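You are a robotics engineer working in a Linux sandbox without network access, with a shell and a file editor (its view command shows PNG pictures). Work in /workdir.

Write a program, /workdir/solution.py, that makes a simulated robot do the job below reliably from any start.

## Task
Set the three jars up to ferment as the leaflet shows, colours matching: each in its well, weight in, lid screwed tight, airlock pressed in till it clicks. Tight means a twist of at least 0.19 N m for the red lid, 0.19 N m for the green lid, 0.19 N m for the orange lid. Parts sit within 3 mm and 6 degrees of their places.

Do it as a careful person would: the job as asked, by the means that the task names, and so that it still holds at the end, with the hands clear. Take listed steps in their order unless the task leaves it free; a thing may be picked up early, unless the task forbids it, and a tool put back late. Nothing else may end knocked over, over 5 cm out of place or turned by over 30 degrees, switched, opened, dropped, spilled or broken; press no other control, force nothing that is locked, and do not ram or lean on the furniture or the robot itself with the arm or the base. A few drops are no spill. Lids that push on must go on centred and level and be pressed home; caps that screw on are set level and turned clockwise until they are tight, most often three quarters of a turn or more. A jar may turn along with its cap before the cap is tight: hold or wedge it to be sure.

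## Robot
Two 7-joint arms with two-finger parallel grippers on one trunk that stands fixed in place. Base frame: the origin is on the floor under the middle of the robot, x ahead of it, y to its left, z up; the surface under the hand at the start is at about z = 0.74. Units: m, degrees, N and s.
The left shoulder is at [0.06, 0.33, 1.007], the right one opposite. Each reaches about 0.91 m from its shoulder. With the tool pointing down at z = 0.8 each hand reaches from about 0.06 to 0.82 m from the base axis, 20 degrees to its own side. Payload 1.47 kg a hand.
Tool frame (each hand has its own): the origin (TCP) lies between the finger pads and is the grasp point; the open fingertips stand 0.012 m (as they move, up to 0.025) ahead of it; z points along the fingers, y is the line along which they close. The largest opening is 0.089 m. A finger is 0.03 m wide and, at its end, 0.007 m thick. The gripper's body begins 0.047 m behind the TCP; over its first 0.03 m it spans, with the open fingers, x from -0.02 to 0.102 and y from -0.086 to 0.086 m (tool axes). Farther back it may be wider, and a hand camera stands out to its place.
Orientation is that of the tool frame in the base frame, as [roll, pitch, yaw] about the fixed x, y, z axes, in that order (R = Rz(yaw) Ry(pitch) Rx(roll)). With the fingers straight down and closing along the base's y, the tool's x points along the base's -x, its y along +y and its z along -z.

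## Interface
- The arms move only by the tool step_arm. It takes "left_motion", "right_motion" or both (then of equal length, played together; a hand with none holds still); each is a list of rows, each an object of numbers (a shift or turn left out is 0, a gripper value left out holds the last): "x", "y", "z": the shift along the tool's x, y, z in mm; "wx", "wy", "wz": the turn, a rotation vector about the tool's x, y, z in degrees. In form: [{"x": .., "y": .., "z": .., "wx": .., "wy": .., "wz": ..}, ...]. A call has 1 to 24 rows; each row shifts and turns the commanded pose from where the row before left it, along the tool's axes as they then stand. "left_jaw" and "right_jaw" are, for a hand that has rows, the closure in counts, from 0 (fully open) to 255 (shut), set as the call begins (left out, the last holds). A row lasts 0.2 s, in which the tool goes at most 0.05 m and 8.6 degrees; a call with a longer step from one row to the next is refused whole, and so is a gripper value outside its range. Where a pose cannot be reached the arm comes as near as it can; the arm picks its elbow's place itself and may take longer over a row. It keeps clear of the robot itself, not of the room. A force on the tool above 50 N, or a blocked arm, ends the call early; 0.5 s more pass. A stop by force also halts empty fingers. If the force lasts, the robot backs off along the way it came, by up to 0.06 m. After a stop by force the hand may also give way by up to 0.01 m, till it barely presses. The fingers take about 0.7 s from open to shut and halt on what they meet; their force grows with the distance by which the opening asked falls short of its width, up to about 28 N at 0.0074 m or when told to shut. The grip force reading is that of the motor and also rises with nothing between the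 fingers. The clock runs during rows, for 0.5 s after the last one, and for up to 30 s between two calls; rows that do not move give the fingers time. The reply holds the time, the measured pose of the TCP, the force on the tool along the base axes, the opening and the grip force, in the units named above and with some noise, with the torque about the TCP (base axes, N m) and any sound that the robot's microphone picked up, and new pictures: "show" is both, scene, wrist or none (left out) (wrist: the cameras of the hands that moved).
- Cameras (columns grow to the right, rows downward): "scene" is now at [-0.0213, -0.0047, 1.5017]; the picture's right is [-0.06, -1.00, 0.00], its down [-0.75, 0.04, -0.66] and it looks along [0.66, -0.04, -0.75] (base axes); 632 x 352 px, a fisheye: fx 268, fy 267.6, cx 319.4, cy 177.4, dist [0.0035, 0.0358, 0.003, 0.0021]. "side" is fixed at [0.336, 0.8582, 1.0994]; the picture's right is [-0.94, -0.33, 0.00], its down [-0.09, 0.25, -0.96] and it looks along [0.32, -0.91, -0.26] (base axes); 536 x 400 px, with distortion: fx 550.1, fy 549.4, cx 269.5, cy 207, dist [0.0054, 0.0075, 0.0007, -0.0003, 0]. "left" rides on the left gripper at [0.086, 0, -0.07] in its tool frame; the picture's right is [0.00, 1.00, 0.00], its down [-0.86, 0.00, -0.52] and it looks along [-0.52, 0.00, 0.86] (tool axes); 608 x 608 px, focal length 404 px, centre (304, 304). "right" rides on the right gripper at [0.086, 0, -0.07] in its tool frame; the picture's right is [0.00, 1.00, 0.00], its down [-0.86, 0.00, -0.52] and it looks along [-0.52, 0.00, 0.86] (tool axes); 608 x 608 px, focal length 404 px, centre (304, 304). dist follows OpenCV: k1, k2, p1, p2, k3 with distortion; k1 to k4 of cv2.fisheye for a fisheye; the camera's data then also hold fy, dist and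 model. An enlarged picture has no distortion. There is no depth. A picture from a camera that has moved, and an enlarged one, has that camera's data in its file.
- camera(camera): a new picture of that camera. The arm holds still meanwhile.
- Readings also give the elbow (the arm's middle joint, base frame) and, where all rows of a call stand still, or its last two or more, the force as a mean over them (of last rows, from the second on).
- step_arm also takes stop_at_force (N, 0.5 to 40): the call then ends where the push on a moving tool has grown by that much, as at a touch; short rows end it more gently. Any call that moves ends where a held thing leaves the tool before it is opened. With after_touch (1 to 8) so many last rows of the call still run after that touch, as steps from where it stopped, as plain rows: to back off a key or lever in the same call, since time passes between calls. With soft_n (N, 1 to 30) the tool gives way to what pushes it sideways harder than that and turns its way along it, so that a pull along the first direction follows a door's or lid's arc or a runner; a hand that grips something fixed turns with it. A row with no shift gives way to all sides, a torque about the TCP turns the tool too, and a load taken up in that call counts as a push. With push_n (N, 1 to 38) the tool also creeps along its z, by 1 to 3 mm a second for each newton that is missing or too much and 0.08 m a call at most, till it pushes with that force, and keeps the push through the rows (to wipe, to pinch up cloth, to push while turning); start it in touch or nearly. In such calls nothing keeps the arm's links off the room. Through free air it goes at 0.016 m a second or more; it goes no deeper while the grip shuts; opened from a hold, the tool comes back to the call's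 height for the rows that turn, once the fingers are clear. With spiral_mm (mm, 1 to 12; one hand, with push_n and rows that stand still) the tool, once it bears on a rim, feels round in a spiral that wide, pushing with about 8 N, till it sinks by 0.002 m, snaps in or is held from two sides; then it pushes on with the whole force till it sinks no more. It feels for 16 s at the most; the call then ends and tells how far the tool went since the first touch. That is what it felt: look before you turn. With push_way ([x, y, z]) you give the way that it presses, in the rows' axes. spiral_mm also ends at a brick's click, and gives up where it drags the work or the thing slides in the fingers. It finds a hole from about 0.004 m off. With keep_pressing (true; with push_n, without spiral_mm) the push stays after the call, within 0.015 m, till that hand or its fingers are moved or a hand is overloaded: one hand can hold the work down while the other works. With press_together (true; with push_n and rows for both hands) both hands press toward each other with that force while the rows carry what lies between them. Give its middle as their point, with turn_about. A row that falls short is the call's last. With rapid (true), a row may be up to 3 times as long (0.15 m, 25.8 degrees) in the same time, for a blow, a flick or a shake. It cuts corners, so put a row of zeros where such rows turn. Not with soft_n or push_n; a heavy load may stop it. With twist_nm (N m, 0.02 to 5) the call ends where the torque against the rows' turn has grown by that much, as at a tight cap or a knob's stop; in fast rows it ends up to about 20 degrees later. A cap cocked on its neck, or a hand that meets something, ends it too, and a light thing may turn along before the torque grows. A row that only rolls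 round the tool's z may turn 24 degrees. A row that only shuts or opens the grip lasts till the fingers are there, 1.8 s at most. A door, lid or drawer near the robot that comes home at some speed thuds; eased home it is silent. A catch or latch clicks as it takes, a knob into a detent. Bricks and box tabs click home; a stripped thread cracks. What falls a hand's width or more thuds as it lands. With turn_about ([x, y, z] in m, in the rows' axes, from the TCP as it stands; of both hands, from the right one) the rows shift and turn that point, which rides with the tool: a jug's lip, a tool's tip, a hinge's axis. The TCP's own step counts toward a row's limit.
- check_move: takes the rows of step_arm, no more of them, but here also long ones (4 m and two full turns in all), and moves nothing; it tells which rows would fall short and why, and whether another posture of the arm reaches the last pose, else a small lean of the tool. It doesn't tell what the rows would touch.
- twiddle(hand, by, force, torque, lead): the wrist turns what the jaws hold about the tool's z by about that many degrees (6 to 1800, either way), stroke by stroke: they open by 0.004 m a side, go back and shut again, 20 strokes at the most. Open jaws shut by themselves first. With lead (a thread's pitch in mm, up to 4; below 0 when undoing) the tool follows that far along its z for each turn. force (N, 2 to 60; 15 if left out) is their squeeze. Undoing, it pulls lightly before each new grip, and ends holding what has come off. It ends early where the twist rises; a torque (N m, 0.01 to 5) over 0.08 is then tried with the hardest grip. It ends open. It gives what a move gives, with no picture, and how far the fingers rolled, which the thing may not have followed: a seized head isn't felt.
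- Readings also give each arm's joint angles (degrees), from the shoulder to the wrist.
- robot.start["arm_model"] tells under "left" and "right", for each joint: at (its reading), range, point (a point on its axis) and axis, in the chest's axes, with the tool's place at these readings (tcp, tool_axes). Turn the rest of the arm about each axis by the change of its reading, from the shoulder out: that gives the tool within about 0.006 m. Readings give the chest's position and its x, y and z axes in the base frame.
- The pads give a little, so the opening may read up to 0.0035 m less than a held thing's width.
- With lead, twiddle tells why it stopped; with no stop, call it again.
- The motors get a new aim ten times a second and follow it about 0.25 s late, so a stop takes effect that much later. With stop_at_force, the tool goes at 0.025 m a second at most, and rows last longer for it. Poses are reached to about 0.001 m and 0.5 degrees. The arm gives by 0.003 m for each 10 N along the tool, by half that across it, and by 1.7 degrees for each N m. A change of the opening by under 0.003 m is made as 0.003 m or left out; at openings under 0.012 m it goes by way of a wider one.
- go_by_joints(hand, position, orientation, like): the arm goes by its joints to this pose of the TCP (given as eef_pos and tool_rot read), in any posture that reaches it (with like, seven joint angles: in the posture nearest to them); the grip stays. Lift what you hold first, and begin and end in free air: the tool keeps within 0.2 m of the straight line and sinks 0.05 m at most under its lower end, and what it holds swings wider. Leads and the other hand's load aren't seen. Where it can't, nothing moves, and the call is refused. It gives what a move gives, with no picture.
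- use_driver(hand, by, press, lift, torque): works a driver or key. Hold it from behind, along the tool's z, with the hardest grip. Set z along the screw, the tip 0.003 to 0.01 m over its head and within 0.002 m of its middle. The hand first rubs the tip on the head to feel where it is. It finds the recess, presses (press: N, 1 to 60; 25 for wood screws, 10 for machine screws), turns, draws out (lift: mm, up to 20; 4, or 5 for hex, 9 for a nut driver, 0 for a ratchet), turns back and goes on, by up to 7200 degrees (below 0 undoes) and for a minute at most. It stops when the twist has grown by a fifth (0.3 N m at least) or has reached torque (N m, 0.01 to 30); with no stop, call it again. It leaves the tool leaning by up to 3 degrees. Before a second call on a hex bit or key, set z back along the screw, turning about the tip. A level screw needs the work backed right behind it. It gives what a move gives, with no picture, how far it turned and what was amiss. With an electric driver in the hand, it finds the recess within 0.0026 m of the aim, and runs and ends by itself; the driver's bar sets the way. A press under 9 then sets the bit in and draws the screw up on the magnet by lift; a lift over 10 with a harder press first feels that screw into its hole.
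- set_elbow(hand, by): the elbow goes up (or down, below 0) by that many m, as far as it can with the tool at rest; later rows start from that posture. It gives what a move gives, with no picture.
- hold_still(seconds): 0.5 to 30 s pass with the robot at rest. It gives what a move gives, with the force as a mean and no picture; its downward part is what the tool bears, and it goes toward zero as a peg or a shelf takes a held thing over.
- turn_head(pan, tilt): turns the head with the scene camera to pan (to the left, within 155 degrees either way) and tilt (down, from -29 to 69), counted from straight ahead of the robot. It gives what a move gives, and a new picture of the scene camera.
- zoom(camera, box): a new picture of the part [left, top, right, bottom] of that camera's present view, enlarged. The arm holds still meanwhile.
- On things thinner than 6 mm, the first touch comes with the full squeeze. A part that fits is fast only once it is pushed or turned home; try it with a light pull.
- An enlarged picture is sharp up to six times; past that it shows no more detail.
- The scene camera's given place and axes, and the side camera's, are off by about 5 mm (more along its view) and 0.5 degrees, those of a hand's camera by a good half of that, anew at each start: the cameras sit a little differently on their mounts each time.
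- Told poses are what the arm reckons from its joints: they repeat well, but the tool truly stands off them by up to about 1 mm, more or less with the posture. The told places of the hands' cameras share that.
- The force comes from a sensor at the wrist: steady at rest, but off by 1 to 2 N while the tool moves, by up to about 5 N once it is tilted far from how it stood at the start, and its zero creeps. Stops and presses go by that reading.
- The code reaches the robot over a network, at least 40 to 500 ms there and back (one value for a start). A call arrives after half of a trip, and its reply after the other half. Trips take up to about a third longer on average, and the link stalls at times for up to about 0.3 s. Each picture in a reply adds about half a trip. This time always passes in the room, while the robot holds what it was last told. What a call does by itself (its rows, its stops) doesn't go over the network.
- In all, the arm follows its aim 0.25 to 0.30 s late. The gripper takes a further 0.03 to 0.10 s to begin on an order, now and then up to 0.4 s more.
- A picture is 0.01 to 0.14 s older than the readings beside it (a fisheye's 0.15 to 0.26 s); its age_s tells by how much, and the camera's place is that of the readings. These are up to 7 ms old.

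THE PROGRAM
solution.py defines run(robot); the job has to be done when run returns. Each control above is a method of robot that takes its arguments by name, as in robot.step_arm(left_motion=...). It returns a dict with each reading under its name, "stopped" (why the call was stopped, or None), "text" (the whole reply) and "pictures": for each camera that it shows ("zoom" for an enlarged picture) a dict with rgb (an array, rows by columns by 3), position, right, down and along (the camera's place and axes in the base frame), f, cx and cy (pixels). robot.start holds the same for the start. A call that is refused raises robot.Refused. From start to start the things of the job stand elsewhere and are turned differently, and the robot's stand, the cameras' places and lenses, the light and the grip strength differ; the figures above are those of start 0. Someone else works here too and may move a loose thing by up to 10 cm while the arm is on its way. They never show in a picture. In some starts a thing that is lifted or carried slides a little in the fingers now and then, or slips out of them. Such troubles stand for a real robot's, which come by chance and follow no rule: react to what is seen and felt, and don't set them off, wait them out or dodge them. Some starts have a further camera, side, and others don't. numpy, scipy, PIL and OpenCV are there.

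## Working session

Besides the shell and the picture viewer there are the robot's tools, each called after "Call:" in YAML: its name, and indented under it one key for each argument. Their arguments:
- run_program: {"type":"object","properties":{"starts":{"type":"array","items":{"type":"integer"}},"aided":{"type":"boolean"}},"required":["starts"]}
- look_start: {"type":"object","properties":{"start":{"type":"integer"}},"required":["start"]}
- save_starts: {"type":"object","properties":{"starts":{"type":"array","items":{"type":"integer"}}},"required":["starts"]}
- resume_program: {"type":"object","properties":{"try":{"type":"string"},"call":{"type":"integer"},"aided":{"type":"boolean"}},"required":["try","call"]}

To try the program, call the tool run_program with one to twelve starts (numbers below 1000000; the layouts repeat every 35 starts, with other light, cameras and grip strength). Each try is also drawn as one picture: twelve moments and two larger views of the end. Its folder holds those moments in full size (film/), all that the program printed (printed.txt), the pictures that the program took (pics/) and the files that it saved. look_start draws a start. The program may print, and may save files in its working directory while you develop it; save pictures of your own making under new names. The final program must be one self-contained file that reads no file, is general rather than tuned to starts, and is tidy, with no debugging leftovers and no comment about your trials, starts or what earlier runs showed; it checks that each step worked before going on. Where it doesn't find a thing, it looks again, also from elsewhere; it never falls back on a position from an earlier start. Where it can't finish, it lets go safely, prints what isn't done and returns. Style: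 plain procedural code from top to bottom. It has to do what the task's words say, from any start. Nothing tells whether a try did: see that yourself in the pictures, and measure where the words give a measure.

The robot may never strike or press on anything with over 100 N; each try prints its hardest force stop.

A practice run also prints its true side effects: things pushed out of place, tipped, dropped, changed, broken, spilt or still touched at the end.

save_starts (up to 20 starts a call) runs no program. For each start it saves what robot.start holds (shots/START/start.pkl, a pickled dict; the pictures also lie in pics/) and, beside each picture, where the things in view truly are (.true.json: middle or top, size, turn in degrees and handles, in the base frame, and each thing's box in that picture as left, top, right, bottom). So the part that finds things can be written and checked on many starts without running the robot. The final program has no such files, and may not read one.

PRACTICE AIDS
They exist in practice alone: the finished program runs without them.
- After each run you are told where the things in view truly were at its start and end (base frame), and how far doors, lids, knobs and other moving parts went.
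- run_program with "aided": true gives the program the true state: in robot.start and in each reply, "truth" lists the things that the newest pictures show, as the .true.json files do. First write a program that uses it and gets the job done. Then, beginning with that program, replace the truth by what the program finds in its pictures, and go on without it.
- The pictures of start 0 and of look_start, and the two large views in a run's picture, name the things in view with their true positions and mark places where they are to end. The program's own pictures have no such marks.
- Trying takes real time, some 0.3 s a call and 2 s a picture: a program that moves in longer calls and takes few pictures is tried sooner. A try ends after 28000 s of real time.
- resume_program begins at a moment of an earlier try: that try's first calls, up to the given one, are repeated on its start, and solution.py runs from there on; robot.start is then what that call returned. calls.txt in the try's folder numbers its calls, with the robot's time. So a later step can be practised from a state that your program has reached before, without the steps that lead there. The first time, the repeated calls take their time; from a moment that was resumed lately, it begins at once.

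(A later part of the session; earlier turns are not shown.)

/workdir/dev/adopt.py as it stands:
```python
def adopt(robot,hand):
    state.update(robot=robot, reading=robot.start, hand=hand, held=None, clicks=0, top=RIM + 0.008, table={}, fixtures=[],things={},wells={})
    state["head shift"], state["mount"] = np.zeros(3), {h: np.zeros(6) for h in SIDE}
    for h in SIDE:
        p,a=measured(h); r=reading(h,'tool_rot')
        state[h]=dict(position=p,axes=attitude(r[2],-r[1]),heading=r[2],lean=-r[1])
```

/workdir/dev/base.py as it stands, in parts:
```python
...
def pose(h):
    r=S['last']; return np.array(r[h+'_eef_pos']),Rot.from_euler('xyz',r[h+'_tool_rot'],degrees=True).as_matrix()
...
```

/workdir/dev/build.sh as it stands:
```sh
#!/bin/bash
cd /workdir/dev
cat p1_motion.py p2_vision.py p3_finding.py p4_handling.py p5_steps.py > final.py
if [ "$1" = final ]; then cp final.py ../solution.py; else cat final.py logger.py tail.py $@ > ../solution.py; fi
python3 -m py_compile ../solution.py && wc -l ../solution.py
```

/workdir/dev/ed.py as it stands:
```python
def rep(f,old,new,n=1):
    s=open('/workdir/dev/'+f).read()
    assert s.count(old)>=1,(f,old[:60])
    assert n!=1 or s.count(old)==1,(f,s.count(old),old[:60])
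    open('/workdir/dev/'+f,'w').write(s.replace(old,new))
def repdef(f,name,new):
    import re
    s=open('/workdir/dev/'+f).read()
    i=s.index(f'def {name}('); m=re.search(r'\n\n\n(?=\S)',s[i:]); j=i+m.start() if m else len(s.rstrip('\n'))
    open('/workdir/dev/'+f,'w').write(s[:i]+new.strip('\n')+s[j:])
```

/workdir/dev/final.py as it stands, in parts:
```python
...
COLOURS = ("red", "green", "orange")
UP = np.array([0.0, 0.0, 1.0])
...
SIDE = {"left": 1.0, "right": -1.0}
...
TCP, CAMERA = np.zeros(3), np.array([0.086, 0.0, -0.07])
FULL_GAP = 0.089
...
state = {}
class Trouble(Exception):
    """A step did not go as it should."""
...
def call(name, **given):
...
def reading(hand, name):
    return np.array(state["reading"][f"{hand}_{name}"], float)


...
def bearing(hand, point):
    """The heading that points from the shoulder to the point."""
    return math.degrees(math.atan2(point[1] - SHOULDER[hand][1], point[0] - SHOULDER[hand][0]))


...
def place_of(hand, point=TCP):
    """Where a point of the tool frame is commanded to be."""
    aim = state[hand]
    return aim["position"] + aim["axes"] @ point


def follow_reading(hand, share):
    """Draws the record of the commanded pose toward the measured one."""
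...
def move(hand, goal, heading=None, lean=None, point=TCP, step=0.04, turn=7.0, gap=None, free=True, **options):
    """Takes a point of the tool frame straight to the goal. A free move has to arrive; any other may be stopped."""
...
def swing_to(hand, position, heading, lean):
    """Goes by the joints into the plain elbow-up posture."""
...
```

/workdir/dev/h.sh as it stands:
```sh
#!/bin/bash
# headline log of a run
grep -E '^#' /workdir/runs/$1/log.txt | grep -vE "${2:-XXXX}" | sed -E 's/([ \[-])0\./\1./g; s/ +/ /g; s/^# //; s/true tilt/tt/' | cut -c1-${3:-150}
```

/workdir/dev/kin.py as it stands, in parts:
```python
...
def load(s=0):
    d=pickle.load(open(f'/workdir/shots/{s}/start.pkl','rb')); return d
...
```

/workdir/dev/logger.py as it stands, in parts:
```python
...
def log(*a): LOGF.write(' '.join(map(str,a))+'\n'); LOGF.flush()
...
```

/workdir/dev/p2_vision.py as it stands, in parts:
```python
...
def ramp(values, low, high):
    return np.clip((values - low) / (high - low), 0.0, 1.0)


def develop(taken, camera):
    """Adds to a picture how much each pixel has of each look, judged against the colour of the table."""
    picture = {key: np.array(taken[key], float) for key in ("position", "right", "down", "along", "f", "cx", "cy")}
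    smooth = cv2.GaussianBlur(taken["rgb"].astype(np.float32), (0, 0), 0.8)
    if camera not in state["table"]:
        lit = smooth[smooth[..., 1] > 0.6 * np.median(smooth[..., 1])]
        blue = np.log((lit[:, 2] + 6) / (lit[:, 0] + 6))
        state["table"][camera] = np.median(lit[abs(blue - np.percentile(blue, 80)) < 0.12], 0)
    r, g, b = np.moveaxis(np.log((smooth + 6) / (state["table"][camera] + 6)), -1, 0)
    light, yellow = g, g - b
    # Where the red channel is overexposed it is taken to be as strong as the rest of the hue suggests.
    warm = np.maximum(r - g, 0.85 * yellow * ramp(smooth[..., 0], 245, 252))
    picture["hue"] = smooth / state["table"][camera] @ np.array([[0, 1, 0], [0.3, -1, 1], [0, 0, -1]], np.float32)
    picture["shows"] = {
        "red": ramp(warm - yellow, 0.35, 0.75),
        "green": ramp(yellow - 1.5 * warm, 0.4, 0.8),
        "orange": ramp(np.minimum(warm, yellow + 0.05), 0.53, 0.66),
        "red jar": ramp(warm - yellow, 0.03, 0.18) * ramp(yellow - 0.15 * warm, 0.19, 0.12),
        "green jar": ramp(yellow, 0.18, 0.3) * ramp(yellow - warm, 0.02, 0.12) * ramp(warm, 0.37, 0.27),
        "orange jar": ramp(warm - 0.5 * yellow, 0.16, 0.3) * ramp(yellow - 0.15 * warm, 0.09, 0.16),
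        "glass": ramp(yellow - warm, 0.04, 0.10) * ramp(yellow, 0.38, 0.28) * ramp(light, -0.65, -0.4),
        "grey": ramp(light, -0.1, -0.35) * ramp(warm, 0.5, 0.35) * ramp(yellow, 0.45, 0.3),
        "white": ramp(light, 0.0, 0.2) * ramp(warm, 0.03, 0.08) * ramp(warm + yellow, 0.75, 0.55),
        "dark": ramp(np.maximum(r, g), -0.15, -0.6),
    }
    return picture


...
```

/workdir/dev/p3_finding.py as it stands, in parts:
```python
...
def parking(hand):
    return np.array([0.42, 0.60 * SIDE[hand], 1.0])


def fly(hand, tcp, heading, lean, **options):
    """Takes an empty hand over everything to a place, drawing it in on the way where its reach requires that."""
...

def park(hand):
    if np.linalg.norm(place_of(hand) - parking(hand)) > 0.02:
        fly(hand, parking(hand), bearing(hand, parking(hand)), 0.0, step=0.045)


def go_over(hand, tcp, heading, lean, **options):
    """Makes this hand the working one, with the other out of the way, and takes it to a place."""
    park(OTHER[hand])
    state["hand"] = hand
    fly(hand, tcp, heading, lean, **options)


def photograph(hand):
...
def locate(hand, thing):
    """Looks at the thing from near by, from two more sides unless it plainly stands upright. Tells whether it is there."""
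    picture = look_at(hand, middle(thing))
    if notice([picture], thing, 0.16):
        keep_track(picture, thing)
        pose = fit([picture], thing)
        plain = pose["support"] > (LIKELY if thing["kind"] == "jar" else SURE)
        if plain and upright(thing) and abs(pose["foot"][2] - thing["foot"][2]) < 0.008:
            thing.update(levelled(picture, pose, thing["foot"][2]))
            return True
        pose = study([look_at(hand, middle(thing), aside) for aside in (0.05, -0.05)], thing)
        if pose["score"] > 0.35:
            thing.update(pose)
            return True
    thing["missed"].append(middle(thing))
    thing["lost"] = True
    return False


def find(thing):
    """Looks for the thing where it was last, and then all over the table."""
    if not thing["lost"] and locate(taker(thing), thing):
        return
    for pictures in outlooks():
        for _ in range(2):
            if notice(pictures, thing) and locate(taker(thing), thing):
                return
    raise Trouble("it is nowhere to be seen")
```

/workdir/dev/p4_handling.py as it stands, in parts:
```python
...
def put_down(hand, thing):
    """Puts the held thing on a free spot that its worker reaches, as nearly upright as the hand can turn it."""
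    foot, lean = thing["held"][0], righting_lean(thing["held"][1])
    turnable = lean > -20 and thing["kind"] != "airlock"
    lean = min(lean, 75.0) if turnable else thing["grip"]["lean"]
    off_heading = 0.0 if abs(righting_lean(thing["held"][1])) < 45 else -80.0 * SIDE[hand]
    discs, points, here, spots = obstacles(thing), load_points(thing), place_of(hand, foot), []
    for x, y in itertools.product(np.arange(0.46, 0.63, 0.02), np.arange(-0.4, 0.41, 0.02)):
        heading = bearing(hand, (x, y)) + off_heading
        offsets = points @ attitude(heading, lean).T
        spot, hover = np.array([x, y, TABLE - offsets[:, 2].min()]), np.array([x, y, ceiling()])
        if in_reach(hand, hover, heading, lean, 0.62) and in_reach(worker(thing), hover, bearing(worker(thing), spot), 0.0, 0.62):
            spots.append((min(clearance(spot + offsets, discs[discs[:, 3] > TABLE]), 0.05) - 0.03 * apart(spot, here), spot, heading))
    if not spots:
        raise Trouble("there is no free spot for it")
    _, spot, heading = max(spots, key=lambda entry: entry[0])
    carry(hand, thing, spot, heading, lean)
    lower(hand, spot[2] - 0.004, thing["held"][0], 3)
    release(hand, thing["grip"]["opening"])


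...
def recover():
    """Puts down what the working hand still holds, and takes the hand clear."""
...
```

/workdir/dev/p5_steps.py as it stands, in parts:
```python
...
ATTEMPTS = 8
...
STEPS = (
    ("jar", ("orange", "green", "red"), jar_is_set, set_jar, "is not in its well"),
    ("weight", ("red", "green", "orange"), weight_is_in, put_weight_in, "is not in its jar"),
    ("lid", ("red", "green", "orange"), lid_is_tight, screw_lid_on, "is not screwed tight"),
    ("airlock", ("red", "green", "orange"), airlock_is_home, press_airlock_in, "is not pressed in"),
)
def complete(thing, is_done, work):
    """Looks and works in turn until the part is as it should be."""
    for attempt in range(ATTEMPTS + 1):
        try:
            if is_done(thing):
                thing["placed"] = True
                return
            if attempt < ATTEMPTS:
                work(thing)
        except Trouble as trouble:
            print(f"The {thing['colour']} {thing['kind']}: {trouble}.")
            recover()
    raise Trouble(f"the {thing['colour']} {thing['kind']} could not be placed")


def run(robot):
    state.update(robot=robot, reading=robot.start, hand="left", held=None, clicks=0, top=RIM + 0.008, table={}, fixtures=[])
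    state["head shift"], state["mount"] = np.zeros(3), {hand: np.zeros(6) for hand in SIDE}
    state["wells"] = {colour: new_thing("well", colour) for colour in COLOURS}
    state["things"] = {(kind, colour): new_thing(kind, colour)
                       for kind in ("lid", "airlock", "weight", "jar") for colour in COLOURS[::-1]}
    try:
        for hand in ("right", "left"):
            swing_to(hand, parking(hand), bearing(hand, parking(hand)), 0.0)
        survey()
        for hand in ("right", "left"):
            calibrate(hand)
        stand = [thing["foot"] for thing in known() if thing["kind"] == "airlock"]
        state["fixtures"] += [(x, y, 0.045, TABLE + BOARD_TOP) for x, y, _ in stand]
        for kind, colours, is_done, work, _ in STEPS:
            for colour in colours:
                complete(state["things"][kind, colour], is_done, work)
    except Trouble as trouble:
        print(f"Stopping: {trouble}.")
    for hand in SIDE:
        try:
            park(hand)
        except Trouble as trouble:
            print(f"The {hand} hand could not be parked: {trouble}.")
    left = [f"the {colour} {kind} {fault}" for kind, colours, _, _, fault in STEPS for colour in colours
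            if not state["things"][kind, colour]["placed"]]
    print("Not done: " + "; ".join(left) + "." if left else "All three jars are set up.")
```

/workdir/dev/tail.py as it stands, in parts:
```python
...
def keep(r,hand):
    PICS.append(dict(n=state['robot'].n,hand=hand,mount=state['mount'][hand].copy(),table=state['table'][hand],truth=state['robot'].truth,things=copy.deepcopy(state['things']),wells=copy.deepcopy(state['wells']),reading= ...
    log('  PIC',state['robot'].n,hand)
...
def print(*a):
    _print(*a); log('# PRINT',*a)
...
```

View /workdir/dev/m.png

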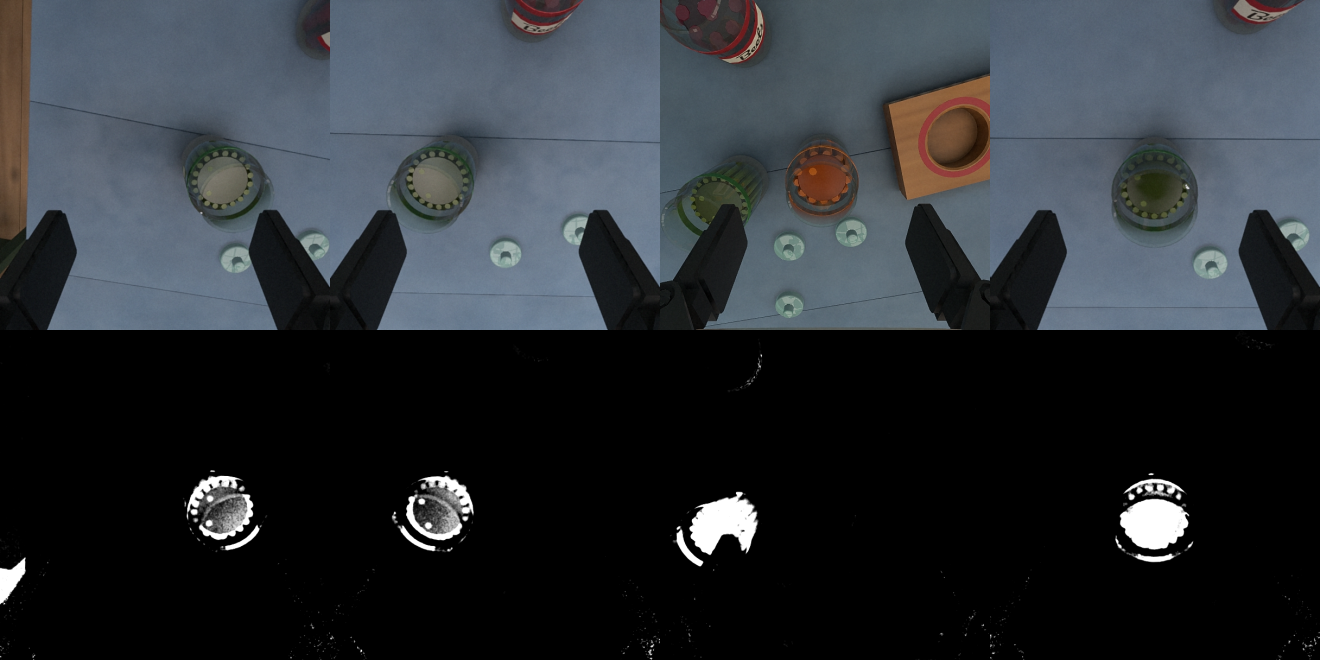

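```bash
cd /workdir/dev; python3 - <<'E'
from ed import *
rep('p2_vision.py','ramp(yellow, 0.18, 0.3) * ramp(yellow - warm, 0.02, 0.12)','ramp(yellow, 0.17, 0.25) * ramp(yellow - warm, 0.02, 0.1)')
rep('p3_finding.py','''        if pose["score"] > 0.35:
            thing.update(pose)''','''        if max(pose["score"], pose["support"]) > 0.35:
            thing.update(pose)''')
rep('p3_finding.py','''                return
    raise Trouble("it is nowhere to be seen")''','''                return
    thing["missed"] = []
    raise Trouble("it is nowhere to be seen")''')
E
python3 t26.py | grep green; grep -n -A60 'grip red weight left off 93' ../runs/021_start47/log.txt | grep -v refind | sed -E 's/ F .* g / g /' | cut -c1-260
```

```text
('green', 1, 'new') 33 score [0.61 0.69 0.76] sup [0.41 0.45 0.57] err [1.06 1.92] cross max [0.01 0.  ]
('green', 1, 'old') 33 score [0.44 0.65 0.73] sup [0.38 0.45 0.52] err [1.06 1.86] cross max [0. 0.]
('green', 1.35, 'new') 33 score [0.62 0.7  0.77] sup [0.41 0.46 0.58] err [1.06 1.91] cross max [0.01 0.  ]
('green', 1.35, 'old') 33 score [0.46 0.66 0.74] sup [0.38 0.46 0.53] err [1.06 1.86] cross max [0. 0.]
218:# grip red weight left off 93 lean -20 cost 149 RELAY
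219-144 284.7 l 0.625 0.2367 0.906 | -179.9 19.9 83.5 g 0.0621 q -27 28 35 97 4 59 86
220-145 289.2 l 0.6249 0.2364 0.8136 | -179.9 19.9 83.4 g 0.0621 q -25 36 33 102 0 48 85
221-  PIC 146 left
223-147 290.7 l 0.6253 0.2352 0.8138 | -179.9 19.9 83.4 g 0.0621 q -25 36 33 102 0 47 85
224-148 293.4 l 0.6254 0.2361 0.7702 | -179.9 19.9 83.4 g 0.0621 q -24 40 31 102 0 43 84
225-149 295.0 l 0.6253 0.2359 0.7704 | -179.9 19.9 83.4 g 0.0408 q -24 40 31 102 0 43 84
226-# picked red weight [0.6239 0.2282 0.7601] tilt 137.9 sc 0.78 sup 0.87 err [-0.2  0.5 -0.1] true tilt 139 z 0.725
227-150 298.6 l 0.6258 0.2362 0.8234 | -179.9 19.8 83.4 g 0.0408 q -25 35 33 101 2 49 85
228-  PIC 151 left
229-# inspect [-5.1 -0.6 13.3] lean 118.6 best 0.67 err [-1.  -0.7 -0.6] true tilt 139 z 0.777
230-152 305.1 l 0.6157 0.263 0.8229 | -180.0 -61.5 -62.8 g 0.0408 q -9 54 -12 95 -92 -69 34
231-153 306.8 l 0.6173 0.2706 0.82 | 179.3 -73.5 -83.9 g 0.0408 q -15 89 -10 30 -100 -95 56 left hand out of reach, approached as far as the arm can: row 4 (row 4: joint 6 at its end (1 is at the shoulder); short by 0.001 m and 3.0 degrees)
232-154 307.9 l 0.6165 0.2706 0.8202 | 179.6 -73.5 -84.1 g 0.0408 q -15 88 -10 34 -100 -94 54 left hand out of reach, approached as far as the arm can: row 1 (row 1: joint 6 at its end (1 is at the shoulder); short by 0.005 m and 3.0 degrees)
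233-155 309.8 l 0.6166 0.2706 0.8205 | 179.7 -73.5 -84.3 g 0.0624 q -15 88 -10 34 -100 -94 55
234-156 312.2 l 0.6172 0.2671 0.9685 | 179.6 -73.4 -84.2 g 0.0624 q -18 64 1 50 -111 -92 62
235-# PRINT The red weight: the left arm did not get through: out of reach.
236-# RECOVER
237-157 313.6 l 0.6172 0.2671 0.9684 | 179.7 -73.5 -84.3 g 0.0624 q -18 65 1 50 -111 -92 62
238-158 314.7 l 0.6168 0.2678 0.9688 | -178.4 -75.3 -88.9 g 0.0624 q -19 72 9 38 -116 -95 67
239-159 318.3 l 0.6208 0.0857 0.9093 | -180.0 -13.3 -24.9 g 0.0624 q 29 64 -34 27 -147 -78 169
240-  PIC 160 left
243-# LOOK weight_is_in False red
244-161 320.7 l 0.6176 0.2561 0.9059 | 179.9 -14.9 -7.6 g 0.0888 q 31 44 -45 73 -142 -60 156
245-  PIC 162 left
246-# locate left True red weight [0.6159 0.2899 0.74  ] tilt 0.0 sc 0.90 sup 0.98 err [-0.1  0.9  0. ] true tilt 0 z 0.74
247-# grip red weight left off 4 lean 0 cost 0 direct
248-163 323.2 l 0.6148 0.2902 0.9056 | 179.9 0.2 0.3 g 0.0357 q 12 67 -46 28 -137 -92 172
249-164 328.2 l 0.615 0.2892 0.8023 | 179.9 0.0 0.2 g 0.0357 q 19 67 -45 50 -137 -74 165
250-  PIC 165 left
252-166 329.8 l 0.6149 0.2896 0.8021 | 179.9 0.1 0.3 g 0.0357 q 19 67 -45 50 -137 -74 165
253-167 331.6 l 0.615 0.2901 0.7813 | 179.9 0.1 0.3 g 0.0357 q 19 69 -44 51 -136 -72 164
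254-168 333.5 l 0.6151 0.2901 0.7817 | 179.9 0.1 0.3 g 0.0135 q 19 69 -44 51 -136 -72 164
255-# picked red weight [0.6155 0.2899 0.74  ] tilt 0.0 sc 0.90 sup 0.98 err [-0.5 -0.1  0. ] true tilt 0 z 0.74
256-169 336.5 l 0.6148 0.2897 0.8318 | 179.9 0.1 0.3 g 0.0135 q 18 65 -43 48 -139 -77 166
257-  PIC 170 left
258-# inspect [-0.4 -0.5 41.8] lean -0.1 best 0.77 err [-0.7  0.2 -0. ] true tilt 0 z 0.79
259-171 339.2 l 0.6248 0.2564 0.8308 | -180.0 0.1 -5.2 g 0.0135 q 13 76 -44 23 -137 -86 172 left hand out of reach, approached as far as the arm can: row 2 (row 2: the arm is stretched; short by 0.019 m and 3.0 degrees)
260-# PRINT The red weight: the left arm did not get through: out of reach.
261-# RECOVER
262-172 340.6 l 0.6251 0.2566 0.8317 | -180.0 0.0 -5.2 g 0.0135 q 14 75 -44 26 -137 -85 171
263-173 343.3 l 0.6249 0.256 0.8327 | -180.0 0.0 -5.2 g 0.0135 q 14 75 -44 25 -137 -86 171
264-  PIC 174 left
265-# inspect [-0.  -0.5 41.8] lean -0.1 best 0.76 err [-1.1  0.5 -0.1] true tilt 0 z 0.791
266-175 345.4 l 0.6201 0.2596 0.8322 | 180.0 0.1 -7.0 g 0.0135 q 18 70 -46 38 -136 -82 164
267-176 348.8 l 0.6196 0.2599 0.7813 | 180.0 0.1 -7.0 g 0.0135 q 20 72 -46 44 -134 -75 162 stopped in row 11 (left hand): the force on the tool changed by as much as was asked; 
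268-177 350.4 l 0.6196 0.2599 0.7813 | 180.0 0.2 -7.0 g 0.036 q 20 72 -46 44 -134 -75 162
269-178 352.6 l 0.6194 0.2601 0.8797 | -179.8 -0.1 -7.5 g 0.036 q 16 72 -58 28 -125 -91 165 left hand out of reach, approached as far as the arm can: row 6 (row 6: joint 6 at its end (1 is at the shoulder); short by 0.008 m and 0.0 degrees)
270-# PRINT It could not be put on a free spot: the left arm did not get through: out of reach.
271-179 354.1 l 0.6197 0.2603 0.8798 | -179.9 -0.2 -7.4 g 0.036 q 15 73 -58 25 -125 -92 166
272-180 355.3 l 0.6177 0.2602 0.8934 | -179.9 -0.4 -7.0 g 0.036 q 14 72 -59 22 -124 -94 167 left hand out of reach, approached as far as the arm can: row 2 (row 2: joint 6 at its end (1 is at the shoulder); short by 0.013 m and 0.0 degrees)
273-# PRINT Stopping: the left arm did not get through: out of reach.
274-181 356.6 l 0.6169 0.2619 0.9062 | 179.8 -0.8 -7.1 g 0.036 q 17 70 -62 28 -122 -94 164
275-182 360.0 l 0.4227 0.5979 1.0013 | -179.8 0.4 36.7 g 0.036 q 4 45 -76 79 -136 -88 147
276-# PRINT Not done: the red weight is not in its jar; the green weight is not in its jar; the orange weight is not in its jar; the red lid is not screwed tight; the green lid is not screwed tight; the orange lid is not screwed tight; the red airlock is not p
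```

```bash
cd /workdir/dev; cat adopt.py e12.py; python3 - <<'E'
import re,glob,numpy as np,pickle
for h in 'lr':
    Q=[]
    for f in glob.glob('/workdir/runs/021_*/log.txt')+glob.glob('/workdir/runs/015_*/log.txt'):
        if '47' in f: continue
        for l in open(f):
            m=re.match(r'\d+ [\d.]+ '+h+r' .* q((?: -?\d+){7})',l)
            if m: Q.append([int(v) for v in m.group(1).split()])
    print(h,np.min(Q,0),np.max(Q,0))
S=pickle.load(open('/workdir/shots/0/start.pkl','rb'))
m=S['arm_model']['left']; print(m.keys()); print([j['range'] for j in m['joints']])
E
grep -l "slipped" ../runs/*/log.txt; grep -h -A6 "PRINT.*slipped" ../runs/01[2-9]*/log.txt | grep -E '^#' | cut -c1-120 | head -20; cat kin.py | head -50
```

```text
def adopt(robot,hand):
    state.update(robot=robot, reading=robot.start, hand=hand, held=None, clicks=0, top=RIM + 0.008, table={}, fixtures=[],things={},wells={})
    state["head shift"], state["mount"] = np.zeros(3), {h: np.zeros(6) for h in SIDE}
    for h in SIDE:
        p,a=measured(h); r=reading(h,'tool_rot')
        state[h]=dict(position=p,axes=attitude(r[2],-r[1]),heading=r[2],lean=-r[1])

MOUNT=None
def _run(robot):
    h='right'; adopt(robot,h); state['left']['position']=parking('left')
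    state['mount'][h]=np.array([0.2,-1.8,2.2,-1.6,-0.7,-6.4])/1000
    j=np.array([0.7077,-0.1639,0.748])
    state['wells']['orange']=dict(new_thing('well','orange'),foot=at(j,0.768))
    jar=state['things']['jar','orange']=dict(new_thing('jar','orange'),foot=j,lost=False)
    w=state['things']['weight','orange']=dict(new_thing('weight','orange'),foot=at(j,0.818),lost=False)
    log('# grip force',reading(h,'grip_force')); release(h,MOUTH_GAP,RIM+0.02); log('# grip force',reading(h,'grip_force'))
    def look(tag):
        r=weight_is_in(w); log('# CHECK',tag,r,np.round((w['foot']-jar['foot'])[:2]*1000,1),np.round(jar['foot'],4))
    look('first')
    for want in ((0,0),(3,0),(0,0),(3,-3),(0,0),(0,-3),(0,0),(-3,0),(0,0),(0,3),(0,0),(3,3),(0,0)):
        d=np.array([*want,0])/1000
        try:
            if any(want): centre_weight(h,dict(w,foot=jar['foot']-d),dict(jar,foot=jar['foot']+d*0.9))
            else: centre_weight(h,w,jar)
        except Trouble as t: log('# T',t); recover()
        look(want)
l [ -37  -14  -32   20  -50   -1 -115] [ 34  71  42 148  11  97 122]
r [-163  -67  -31   31  -80   -4 -144] [ 48  66 151 162 123  89 123]
dict_keys(['at', 'range', 'point', 'axis', 'slides', 'tcp', 'tool_axes'])
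../runs/015_start0/log.txt
../runs/015_start10/log.txt
../runs/015_start5/log.txt
../runs/021_start36/log.txt
../runs/021_start46/log.txt
../runs/021_start47/log.txt
# PRINT The red jar: it slipped out of the fingers.
# RECOVER
# PRINT The red weight: it slipped out of the fingers.
# RECOVER
# PRINT The orange weight: it slipped out of the fingers.
# RECOVER
# PRINT The red lid: it slipped out of the fingers.
# RECOVER
# PRINT The green weight: it slipped out of the fingers.
# RECOVER
import numpy as np, pickle
from scipy.spatial.transform import Rotation as Rot
def load(s=0):
    d=pickle.load(open(f'/workdir/shots/{s}/start.pkl','rb')); return d
def fk(m,q,chest=np.array([0,0,1.007])):
    R=np.eye(3); t=np.zeros(3); pts=[]; axs=[]
    for i in range(7):
        p=R@np.array(m['point'][i])+t; a=R@np.array(m['axis'][i]); a/=np.linalg.norm(a)
        pts.append(p+chest); axs.append(a)
        Q=Rot.from_rotvec(a*np.radians(q[i]-m['at'][i])).as_matrix()
        R=Q@R; t=Q@(t-p)+p
    return R@np.array(m['tcp'])+t+chest, R@np.array(m['tool_axes']).T, np.array(pts), np.array(axs)
if __name__=='__main__':
    np.set_printoptions(precision=4,suppress=True)
    d=load(0)
    for h in ('left','right'):
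        m=d['arm_model'][h]
        print(*fk(m,[0]*7),sep='\n')
    print(fk(d['arm_model']['right'],[125.9, -34.0, -102.5, 105.3, -57.9, 47.5, -133.8])[:2])Traceback (most recent call last):
  File "<stdin>", line 11, in <module>
KeyError: 'joints'
```

```bash
cd /workdir/dev; python3 - <<'E'
import re,glob,numpy as np,pickle
S=pickle.load(open('/workdir/shots/0/start.pkl','rb'))
for h in ('left','right'): print(S['arm_model'][h]['range'])
for h in 'lr':
    for f in glob.glob('/workdir/runs/021_*/log.txt')+glob.glob('/workdir/runs/015_*/log.txt'):
        if '47' in f: continue
        last=''; out={}
        for l in open(f):
            if l.startswith('#'): last=l[:36].strip()
            m=re.match(r'(\d+) [\d.]+ '+h+r' .* q((?: -?\d+){7})',l)
            if m:
                q=[int(v) for v in m.group(2).split()]
                if q[5]<8 or abs(q[4])>85 or abs(q[0])>100: out.setdefault(last,(m.group(1),q))
        if out: print(f[14:26],h,len(out),list(out.items())[:2])
E
for r in 015_start0 015_start10 015_start5 021_start36 021_start46; do echo $r; ./h.sh $r 'inspect|grip|picked' 110 | grep -A4 slipped | grep -v -E 'RECOVER|LOOK|^--'; done
```

```text
[[-175.0, 175.0], [-116.0, 118.0], [-175.0, 175.0], [-3.0, 181.0], [-175.0, 175.0], [-95.0, 178.0], [-175.0, 175.0]]
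[[-175.0, 175.0], [-116.0, 118.0], [-175.0, 175.0], [-3.0, 181.0], [-175.0, 175.0], [-95.0, 178.0], [-175.0, 175.0]]
021_start41/ l 2 [('# grip orange jar left off -6 lean 3', ('36', [-5, 27, 12, 123, -16, -1, 5])), ('# picked orange jar [0.6614 0.2316 0', ('38', [-12, 20, 20, 123, -13, 5, 2]))]
021_start41/ r 2 [('# grip red lid right off -1 lean 20', ('184', [-31, -3, 36, 162, 12, 0, -7])), ('# picked red lid [ 0.4458 -0.3201  0', ('189', [-19, -7, 24, 162, 14, 4, -8]))]
021_start46/ r 48 [('# grip orange weight right off -6 le', ('189', [-106, -53, 136, 57, 34, 80, -7])), ('# picked orange weight [0.4812 0.199', ('195', [-105, -57, 137, 64, 36, 71, -9]))]
021_start39/ r 1 [('# grip red lid right off -3 lean 27', ('200', [-39, 24, 20, 127, -61, 6, 53]))]
021_start36/ r 50 [('# grip orange weight right off -2 le', ('199', [-110, -52, 136, 60, 33, 78, -12])), ('# picked orange weight [0.519  0.160', ('205', [-108, -56, 137, 66, 36, 70, -14]))]
015_start9/l r 2 [('# grip red lid right off 7 lean 24 c', ('189', [0, 0, 5, 157, 77, -2, -71])), ('# picked red lid [ 0.4392 -0.3786  0', ('194', [-6, -6, 9, 162, 51, 0, -48]))]
015_start10/ r 2 [('# grip red lid right off -7 lean 19', ('248', [-45, 7, 31, 149, -36, 7, 36])), ('# grip red lid right off 7 lean 19 c', ('267', [-23, 21, 25, 138, -41, 5, 24]))]
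015_start17/ r 2 [('# grip red lid right off -1 lean 21', ('187', [-33, 5, 27, 153, -33, 1, 27])), ('# picked red lid [ 0.4879 -0.3228  0', ('192', [-42, 0, 42, 155, -6, 3, 6]))]
015_start0
PRINT The red jar: it slipped out of the fingers.
locate left True red jar [.8425 .2539 .74 ] tilt .0 sc .69 sup .74 err [ .5 -1.1 . ] tt 0 z .74
015_start10
PRINT The red weight: it slipped out of the fingers.
locate left True red weight [.6468 .1542 .74 ] tilt .0 sc .90 sup .99 err [ .8 -.8 -. ] tt 0 z .74
PRINT The orange weight: it slipped out of the fingers.
locate right True orange weight [ .6366 -.1393 .74 ] tilt .0 sc .92 sup 1.00 err [ 1.6 -.3 -. ] tt 0 z .74
PRINT The red lid: it slipped out of the fingers.
locate right True red lid [ .5436 -.2584 .74 ] tilt .0 sc .89 sup .94 err [ 1.6 -.4 . ] tt 0 z .74
tighten True [.1, .24, .25, .31] F [ .1 -1.2 12.8]
015_start5
PRINT The green weight: it slipped out of the fingers.
locate right True green weight [.5678 .0797 .74 ] tilt .0 sc .85 sup .98 err [-.2 -.3 -. ] tt 0 z .74
PRINT The green weight: the fingers did not close on it.
021_start36
PRINT The red weight: it slipped out of the fingers.
locate left True red weight [.6612 .2489 .74 ] tilt .0 sc .90 sup .96 err [ 1.2 -.1 -. ] tt 0 z .74
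021_start46
PRINT The red weight: it slipped out of the fingers.
locate left True red weight [.6167 .2595 .74 ] tilt .0 sc .92 sup .96 err [-.3 .5 -. ] tt 0 z .74
```

```bash
cd /workdir/dev; python3 - <<'E'
from ed import *
rep('p3_finding.py','''def park(hand):
    if np.linalg.norm(place_of(hand) - parking(hand)) > 0.02:
        fly(hand, parking(hand), bearing(hand, parking(hand)), 0.0, step=0.045)
''','''def turned_over(hand):
    """Whether the wrist has come to bend the other way, in which posture the arm reaches less far."""
    joints = reading(hand, "joint angles")
    return joints[5] < -25 or abs(joints[4]) > 135


def park(hand):
    """Takes the hand out of the way, and the arm back into its plain posture."""
    place = parking(hand)
    if np.linalg.norm(place_of(hand) - place) > 0.02:
        fly(hand, place, bearing(hand, place), 0.0, step=0.045)
    if turned_over(hand) or abs(reading(hand, "joint angles")[0]) > 90:
        swing_to(hand, place, bearing(hand, place), 0.0)
''')
rep('p3_finding.py','''    state["hand"] = hand
    fly(''','''    state["hand"] = hand
    if turned_over(hand):
        park(hand)
    fly(''')
rep('p4_handling.py','else -80.0 * SIDE[hand]','else -45.0 * SIDE[hand]')
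rep('p5_steps.py','''        try:
            if is_done(thing):
                thing["placed"] = True
                return
            if attempt < ATTEMPTS:
                work(thing)
        except Trouble as trouble:
            print(f"The {thing['colour']} {thing['kind']}: {trouble}.")
            recover()
''','''        try:
            if troubled:
                recover()
            troubled = False
            if is_done(thing):
                thing["placed"] = True
                return
            if attempt < ATTEMPTS:
                work(thing)
        except Trouble as trouble:
            print(f"The {thing['colour']} {thing['kind']}: {trouble}.")
            troubled = True
    if troubled:
        recover()
''')
rep('p5_steps.py','''as it should be."""
    for attempt in range(ATTEMPTS + 1):''','''as it should be."""
    troubled = False
    for attempt in range(ATTEMPTS + 1):''')
rep('p5_steps.py','''        for kind, colours, is_done, work, _ in STEPS:
            for colour in colours:
                complete(state["things"][kind, colour], is_done, work)
''','''        for kind, colours, is_done, work, _ in STEPS:
            for colour in colours:
                complete(state["things"][kind, colour], is_done, work)
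            park(state["hand"])
''')
E
cat > mkres.py <<'E'
# mkres.py RUN PICCALL [stop-after kind] -> res.py : restores the program's knowledge at that picture
import sys,pickle,base64
run,n=sys.argv[1],int(sys.argv[2])
P=pickle.load(open(f'/workdir/runs/{run}/pics.pkl','rb')); p=[q for q in P if q['n']<=n][-1]
S=dict(things=p['things'],wells=p['wells'],mount={q['hand']:q['mount'] for q in P if q['n']<=n},table={q['hand']:q['table'] for q in P})
S['mount']={q['hand']:q['mount'] for q in P}
S['fixtures']=p.get('fixtures') or [(t['foot'][0],t['foot'][1],0.045,0.768) for t in P[9]['things'].values() if t['kind']=='airlock']
if 'top' in p: S['top']=p['top']
open('res.py','w').write(f'''
import base64
def restore(robot,hand):
    adopt(robot,hand); state.update(pickle.loads(base64.b64decode("{base64.b64encode(pickle.dumps(S)).decode()}")))
def go_on(*names):
    for kind,colours,is_done,work,_ in STEPS:
        for c in colours:
            t=state['things'][kind,c]
            if not t['placed'] and (not names or f'{{c}} {{kind}}' in names): complete(t,is_done,work)
''')
E
sed -i "s/PICS.append(dict(n=state\['robot'\].n,/PICS.append(dict(n=state['robot'].n,fixtures=list(state['fixtures']),top=state['top'],/" tail.py
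python3 mkres.py 021_start47 162
cat > e13.py <<'E'
def _run(robot):
    restore(robot,'left')
    log('# joints',reading('left','joint angles'))
    park('left')
    log('# joints',reading('left','joint angles'))
    go_on('red weight')
E
./build.sh adopt.py res.py e13.py; tail -5 ../runs/021_start47/calls.txt | cut -c1-150
```

```text
1414 ../solution.py
178 352.6 s step_arm
179 354.1 s step_arm
180 355.3 s step_arm
181 356.6 s step_arm
182 360.0 s step_arm
```

Call:
resume_program:
  try: "021_start47"
  call: 158
  aided: true

```text
start 47: the program ran to its end; ended at 320 s after 1 calls; force stops 0; side effects: none; picture: runs/024_start47/film.png
truly, at the start (base frame, m): jar board middle [0.685, -0.05, 0.754], turned -90.0 degrees; beet jar middle [0.876, 0.27, 0.794], turned -47.0 degrees; glass weight middle [0.675, 0.242, 0.751], turned -74.0 degrees; bean jar middle [0.637, 0.409, 0.794], turned -114.0 degrees; glass weight middle [0.501, 0.239, 0.751], turned -85.0 degrees; carrot jar middle [0.827, 0.108, 0.794], turned -68.0 degrees; glass weight middle [0.503, 0.097, 0.751], turned -80.0 degrees; red lid middle [0.645, -0.493, 0.75], turned -92.0 degrees; red airlock middle [0.74, -0.364, 0.793], turned -80.0 degrees; green lid middle [0.607, -0.379, 0.75], turned -53.0 degrees; green airlock middle [0.752, -0.433, 0.793], turned -80.0 degrees; orange lid middle [0.521, -0.201, 0.75], turned -65.0 degrees; orange airlock middle [0.728, -0.295, 0.793], turned -80.0 degrees; airlock stand middle [0.74, -0.364, 0.754], turned -80.0 degrees; leaflet middle [0.908, -0.243, 0.873], turned -93.0 degrees
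truly, at the end (base frame, m): jar board middle [0.685, -0.05, 0.754], turned -90.0 degrees; beet jar middle [0.685, 0.055, 0.802], turned -70.0 degrees; glass weight middle [0.616, 0.289, 0.751], turned -35.0 degrees; bean jar middle [0.684, -0.05, 0.802], turned -160.0 degrees; glass weight middle [0.501, 0.239, 0.751], turned -85.0 degrees; carrot jar middle [0.684, -0.155, 0.802], turned -91.0 degrees; glass weight middle [0.503, 0.097, 0.751], turned -80.0 degrees; red lid middle [0.645, -0.493, 0.75], turned -92.0 degrees; red airlock middle [0.74, -0.364, 0.793], turned -80.0 degrees; green lid middle [0.607, -0.379, 0.75], turned -53.0 degrees; green airlock middle [0.752, -0.433, 0.793], turned -80.0 degrees; orange lid middle [0.521, -0.201, 0.75], turned -65.0 degrees; orange airlock middle [0.728, -0.295, 0.793], turned -80.0 degrees
CRASH Trouble('the left arm did not get through: out of reach') [('run', 1388), ('_run', 1412), ('park', 597), ('fly', 584), ('travel', 230), ('move', 183)]
calls 1 t 319.7 real 3 cpu 0
```

```bash
cd /workdir/dev; cut -c1-330 ../runs/024_start47/log.txt; ls ../runs | tail -4
```

```text
# joints [ -19.7   72.1    9.    38.1 -116.8  -95.1   67.6]
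1 319.7 l 0.4104 0.5931 0.9988 | 179.8 -0.3 38.5 F -0.5 0.0 0.0 T 0.02 -0.06 0.01 g 0.0624 q -17 24 -29 82 -167 -76 171
021_start43
021_start46
021_start47
024_start47
```

```bash
cd /workdir/dev; python3 - <<'E'
from ed import *
rep('p5_steps.py','''            park(state["hand"])
''','''            withdraw()
''')
rep('p5_steps.py','''    for hand in SIDE:
        try:
            park(hand)
        except Trouble as trouble:
            print(f"The {hand} hand could not be parked: {trouble}.")
    left =''','''        withdraw()
    left =''')
rep('p5_steps.py','''def run(robot):''','''def withdraw():
    for hand in SIDE:
        try:
            park(hand)
        except Trouble as trouble:
            print(f"The {hand} hand could not be parked: {trouble}.")


def run(robot):''')
E
sed -i "s/    park('left')/    state['right'].update(position=parking('right')); withdraw(); withdraw()/" e13.py; ./build.sh adopt.py res.py e13.py
```

```text
1418 ../solution.py
```

Call:
resume_program:
  try: "021_start47"
  call: 158
  aided: true

```text
start 47: the program ran to its end; ended at 365 s after 25 calls; force stops 0; side effects: none; picture: runs/025_start47/film.png
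truly, at the start (base frame, m): jar board middle [0.685, -0.05, 0.754], turned -90.0 degrees; beet jar middle [0.876, 0.27, 0.794], turned -47.0 degrees; glass weight middle [0.675, 0.242, 0.751], turned -74.0 degrees; bean jar middle [0.637, 0.409, 0.794], turned -114.0 degrees; glass weight middle [0.501, 0.239, 0.751], turned -85.0 degrees; carrot jar middle [0.827, 0.108, 0.794], turned -68.0 degrees; glass weight middle [0.503, 0.097, 0.751], turned -80.0 degrees; red lid middle [0.645, -0.493, 0.75], turned -92.0 degrees; red airlock middle [0.74, -0.364, 0.793], turned -80.0 degrees; green lid middle [0.607, -0.379, 0.75], turned -53.0 degrees; green airlock middle [0.752, -0.433, 0.793], turned -80.0 degrees; orange lid middle [0.521, -0.201, 0.75], turned -65.0 degrees; orange airlock middle [0.728, -0.295, 0.793], turned -80.0 degrees; airlock stand middle [0.74, -0.364, 0.754], turned -80.0 degrees; leaflet middle [0.908, -0.243, 0.873], turned -93.0 degrees
truly, at the end (base frame, m): jar board middle [0.685, -0.05, 0.754], turned -90.0 degrees; beet jar middle [0.685, 0.055, 0.802], turned -70.0 degrees; glass weight middle [0.685, 0.055, 0.829], turned -58.0 degrees; bean jar middle [0.684, -0.05, 0.802], turned -160.0 degrees; glass weight middle [0.501, 0.239, 0.751], turned -85.0 degrees; carrot jar middle [0.684, -0.155, 0.802], turned -91.0 degrees; glass weight middle [0.503, 0.097, 0.751], turned -80.0 degrees; red lid middle [0.645, -0.493, 0.75], turned -92.0 degrees; red airlock middle [0.74, -0.364, 0.793], turned -80.0 degrees; green lid middle [0.607, -0.379, 0.75], turned -53.0 degrees; green airlock middle [0.752, -0.433, 0.793], turned -80.0 degrees; orange lid middle [0.521, -0.201, 0.75], turned -65.0 degrees; orange airlock middle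 [0.728, -0.295, 0.793], turned -80.0 degrees; leaflet middle [0.908, -0.243, 0.873], turned -93.0 degrees
The left hand could not be parked: the left arm did not get through: out of reach.
calls 25 t 364.3 real 52 cpu 2
```

```bash
cd /workdir/dev; r=$(ls ../runs | tail -1); head -12 ../runs/$r/log.txt | cut -c1-330; ./h.sh $r
```

```text
# joints [ -19.7   72.1    9.    38.1 -116.8  -95.1   67.6]
1 319.7 l 0.4111 0.5928 0.9991 | 179.9 -0.2 38.6 F -0.1 -0.1 -0.4 T 0.03 -0.01 0.02 g 0.0624 q -17 25 -29 81 -167 -76 171
# PRINT The left hand could not be parked: the left arm did not get through: out of reach.
2 325.8 l 0.42 0.6003 1.0 | -179.9 -0.2 36.9 F 0.1 -0.3 -0.1 T 0.04 0.01 0.0 g 0.0624 q -26 -5 -9 117 -1 67 0
# joints [-26.5  -5.1  -9.9 117.1  -1.1  67.7   0.9]
3 329.6 l 0.6224 0.0819 0.9079 | 179.8 -11.9 -23.7 F 0.6 -0.4 -0.4 T 0.04 0.08 0.03 g 0.0624 q 7 23 18 100 -10 45 6
  PIC 4 left
  refind red mouth [0.6844 0.0552 0.7473] tilt 0.0 sc 0.66 sup 1.00 err [-0.6  0.2 -0.7] true tilt 0 z 0.748
  refind red weight [0.6894 0.0602 0.818 ] tilt 0.0 sc 0.00 sup 0.00 err [186.4 -36.8  78. ] true tilt 0 z 0.74
# LOOK weight_is_in False red
5 332.0 l 0.618 0.2559 0.9057 | -180.0 -15.0 -7.7 F 0.3 -0.4 -0.2 T 0.06 0.05 0.0 g 0.0888 q -4 12 12 117 -4 35 2
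  PIC 6 left
joints [ -19.7 72.1 9. 38.1 -116.8 -95.1 67.6]
PRINT The left hand could not be parked: the left arm did not get through: out of reach.
joints [-26.5 -5.1 -9.9 117.1 -1.1 67.7 .9]
LOOK weight_is_in False red
locate left True red weight [.6156 .2901 .74 ] tilt .0 sc .91 sup .92 err [-.4 1.1 . ] tt 0 z .74
grip red weight left off 4 lean 0 cost 0 direct
picked red weight [.6153 .2898 .74 ] tilt .0 sc .91 sup .92 err [-.7 -.2 . ] tt 0 z .74
inspect [-.4 -.2 41. ] lean -.1 best .73 err [-1. .5 -.3] tt 0 z .79
inspect [-.3 -.3 40.7] lean -.1 best .72 err [-.8 .4 .3] tt 0 z .866
LOOK weight_is_in True red weight [.6844 .0554 .818 ] tilt .0 sc .91 sup .92 err [-.6 .4 . ] tt 0 z .818
```

```bash
cd /workdir/dev; cat > drops.py <<'E'

# ---- development only: lets parts fall, to test the recovery
PLAN={}
def plan(robot,tumble=('weight','lid'),mid=('airlock','airlock'),jar=0.3):
    global RNG
    RNG=np.random.default_rng(int(abs(np.sum(robot.start['left_joint angles'])*1000+robot.start['pictures']['left']['rgb'].sum()))%2**31)
    for k in tumble: PLAN[k,COLOURS[RNG.integers(3)]]='tumble'
    for k in mid+(('jar',) if RNG.random()<jar else ()): PLAN[k,COLOURS[RNG.integers(3)]]='mid'
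    log('# PLAN',PLAN)
_travel=travel
def travel(hand,goal,heading,lean,height,point=TCP,**o):
    t=state['held']; how=t and PLAN.pop((t['kind'],t['colour']),None)
    if not how: return _travel(hand,goal,heading,lean,height,point,**o)
    a=state[hand]; p=place_of(hand,point)
    if how=='mid':
        s=RNG.uniform(0.1,0.8); d=goal-p
        move(hand,p+s*d,a['heading']+s*(heading-a['heading']),a['lean']+s*(lean-a['lean']),point,**o)
        move(hand,p+s*d+0.06*d/np.linalg.norm(d),point=point,gap=min(FULL_GAP,t['grip']['width']+0.02),free=False,**o)
    else:
        move(hand,p+0.02*UP,point=point)
        try: move(hand,p+0.02*UP,a['heading'],-35 if RNG.random()<0.3 else 60,point)
        except Trouble: pass
        call('step_arm',**{f'{hand}_motion':[{'wy':float(RNG.choice([-8,8]))}]*2+[{'z':0.0}],f'{hand}_jaw':int(255*(1-(t['grip']['width']+0.025)/FULL_GAP))})
        follow_reading(hand,1.0); state[hand]['lean']=-float(reading(hand,'tool_rot')[1])
    log('# FORCED DROP',how,t['colour'],t['kind'])
    raise Trouble('it slipped out of the fingers')
_run0=_run
def _run(robot):
    plan(robot); _run0(robot)
E
./build.sh drops.py
```

```text
1425 ../solution.py
```

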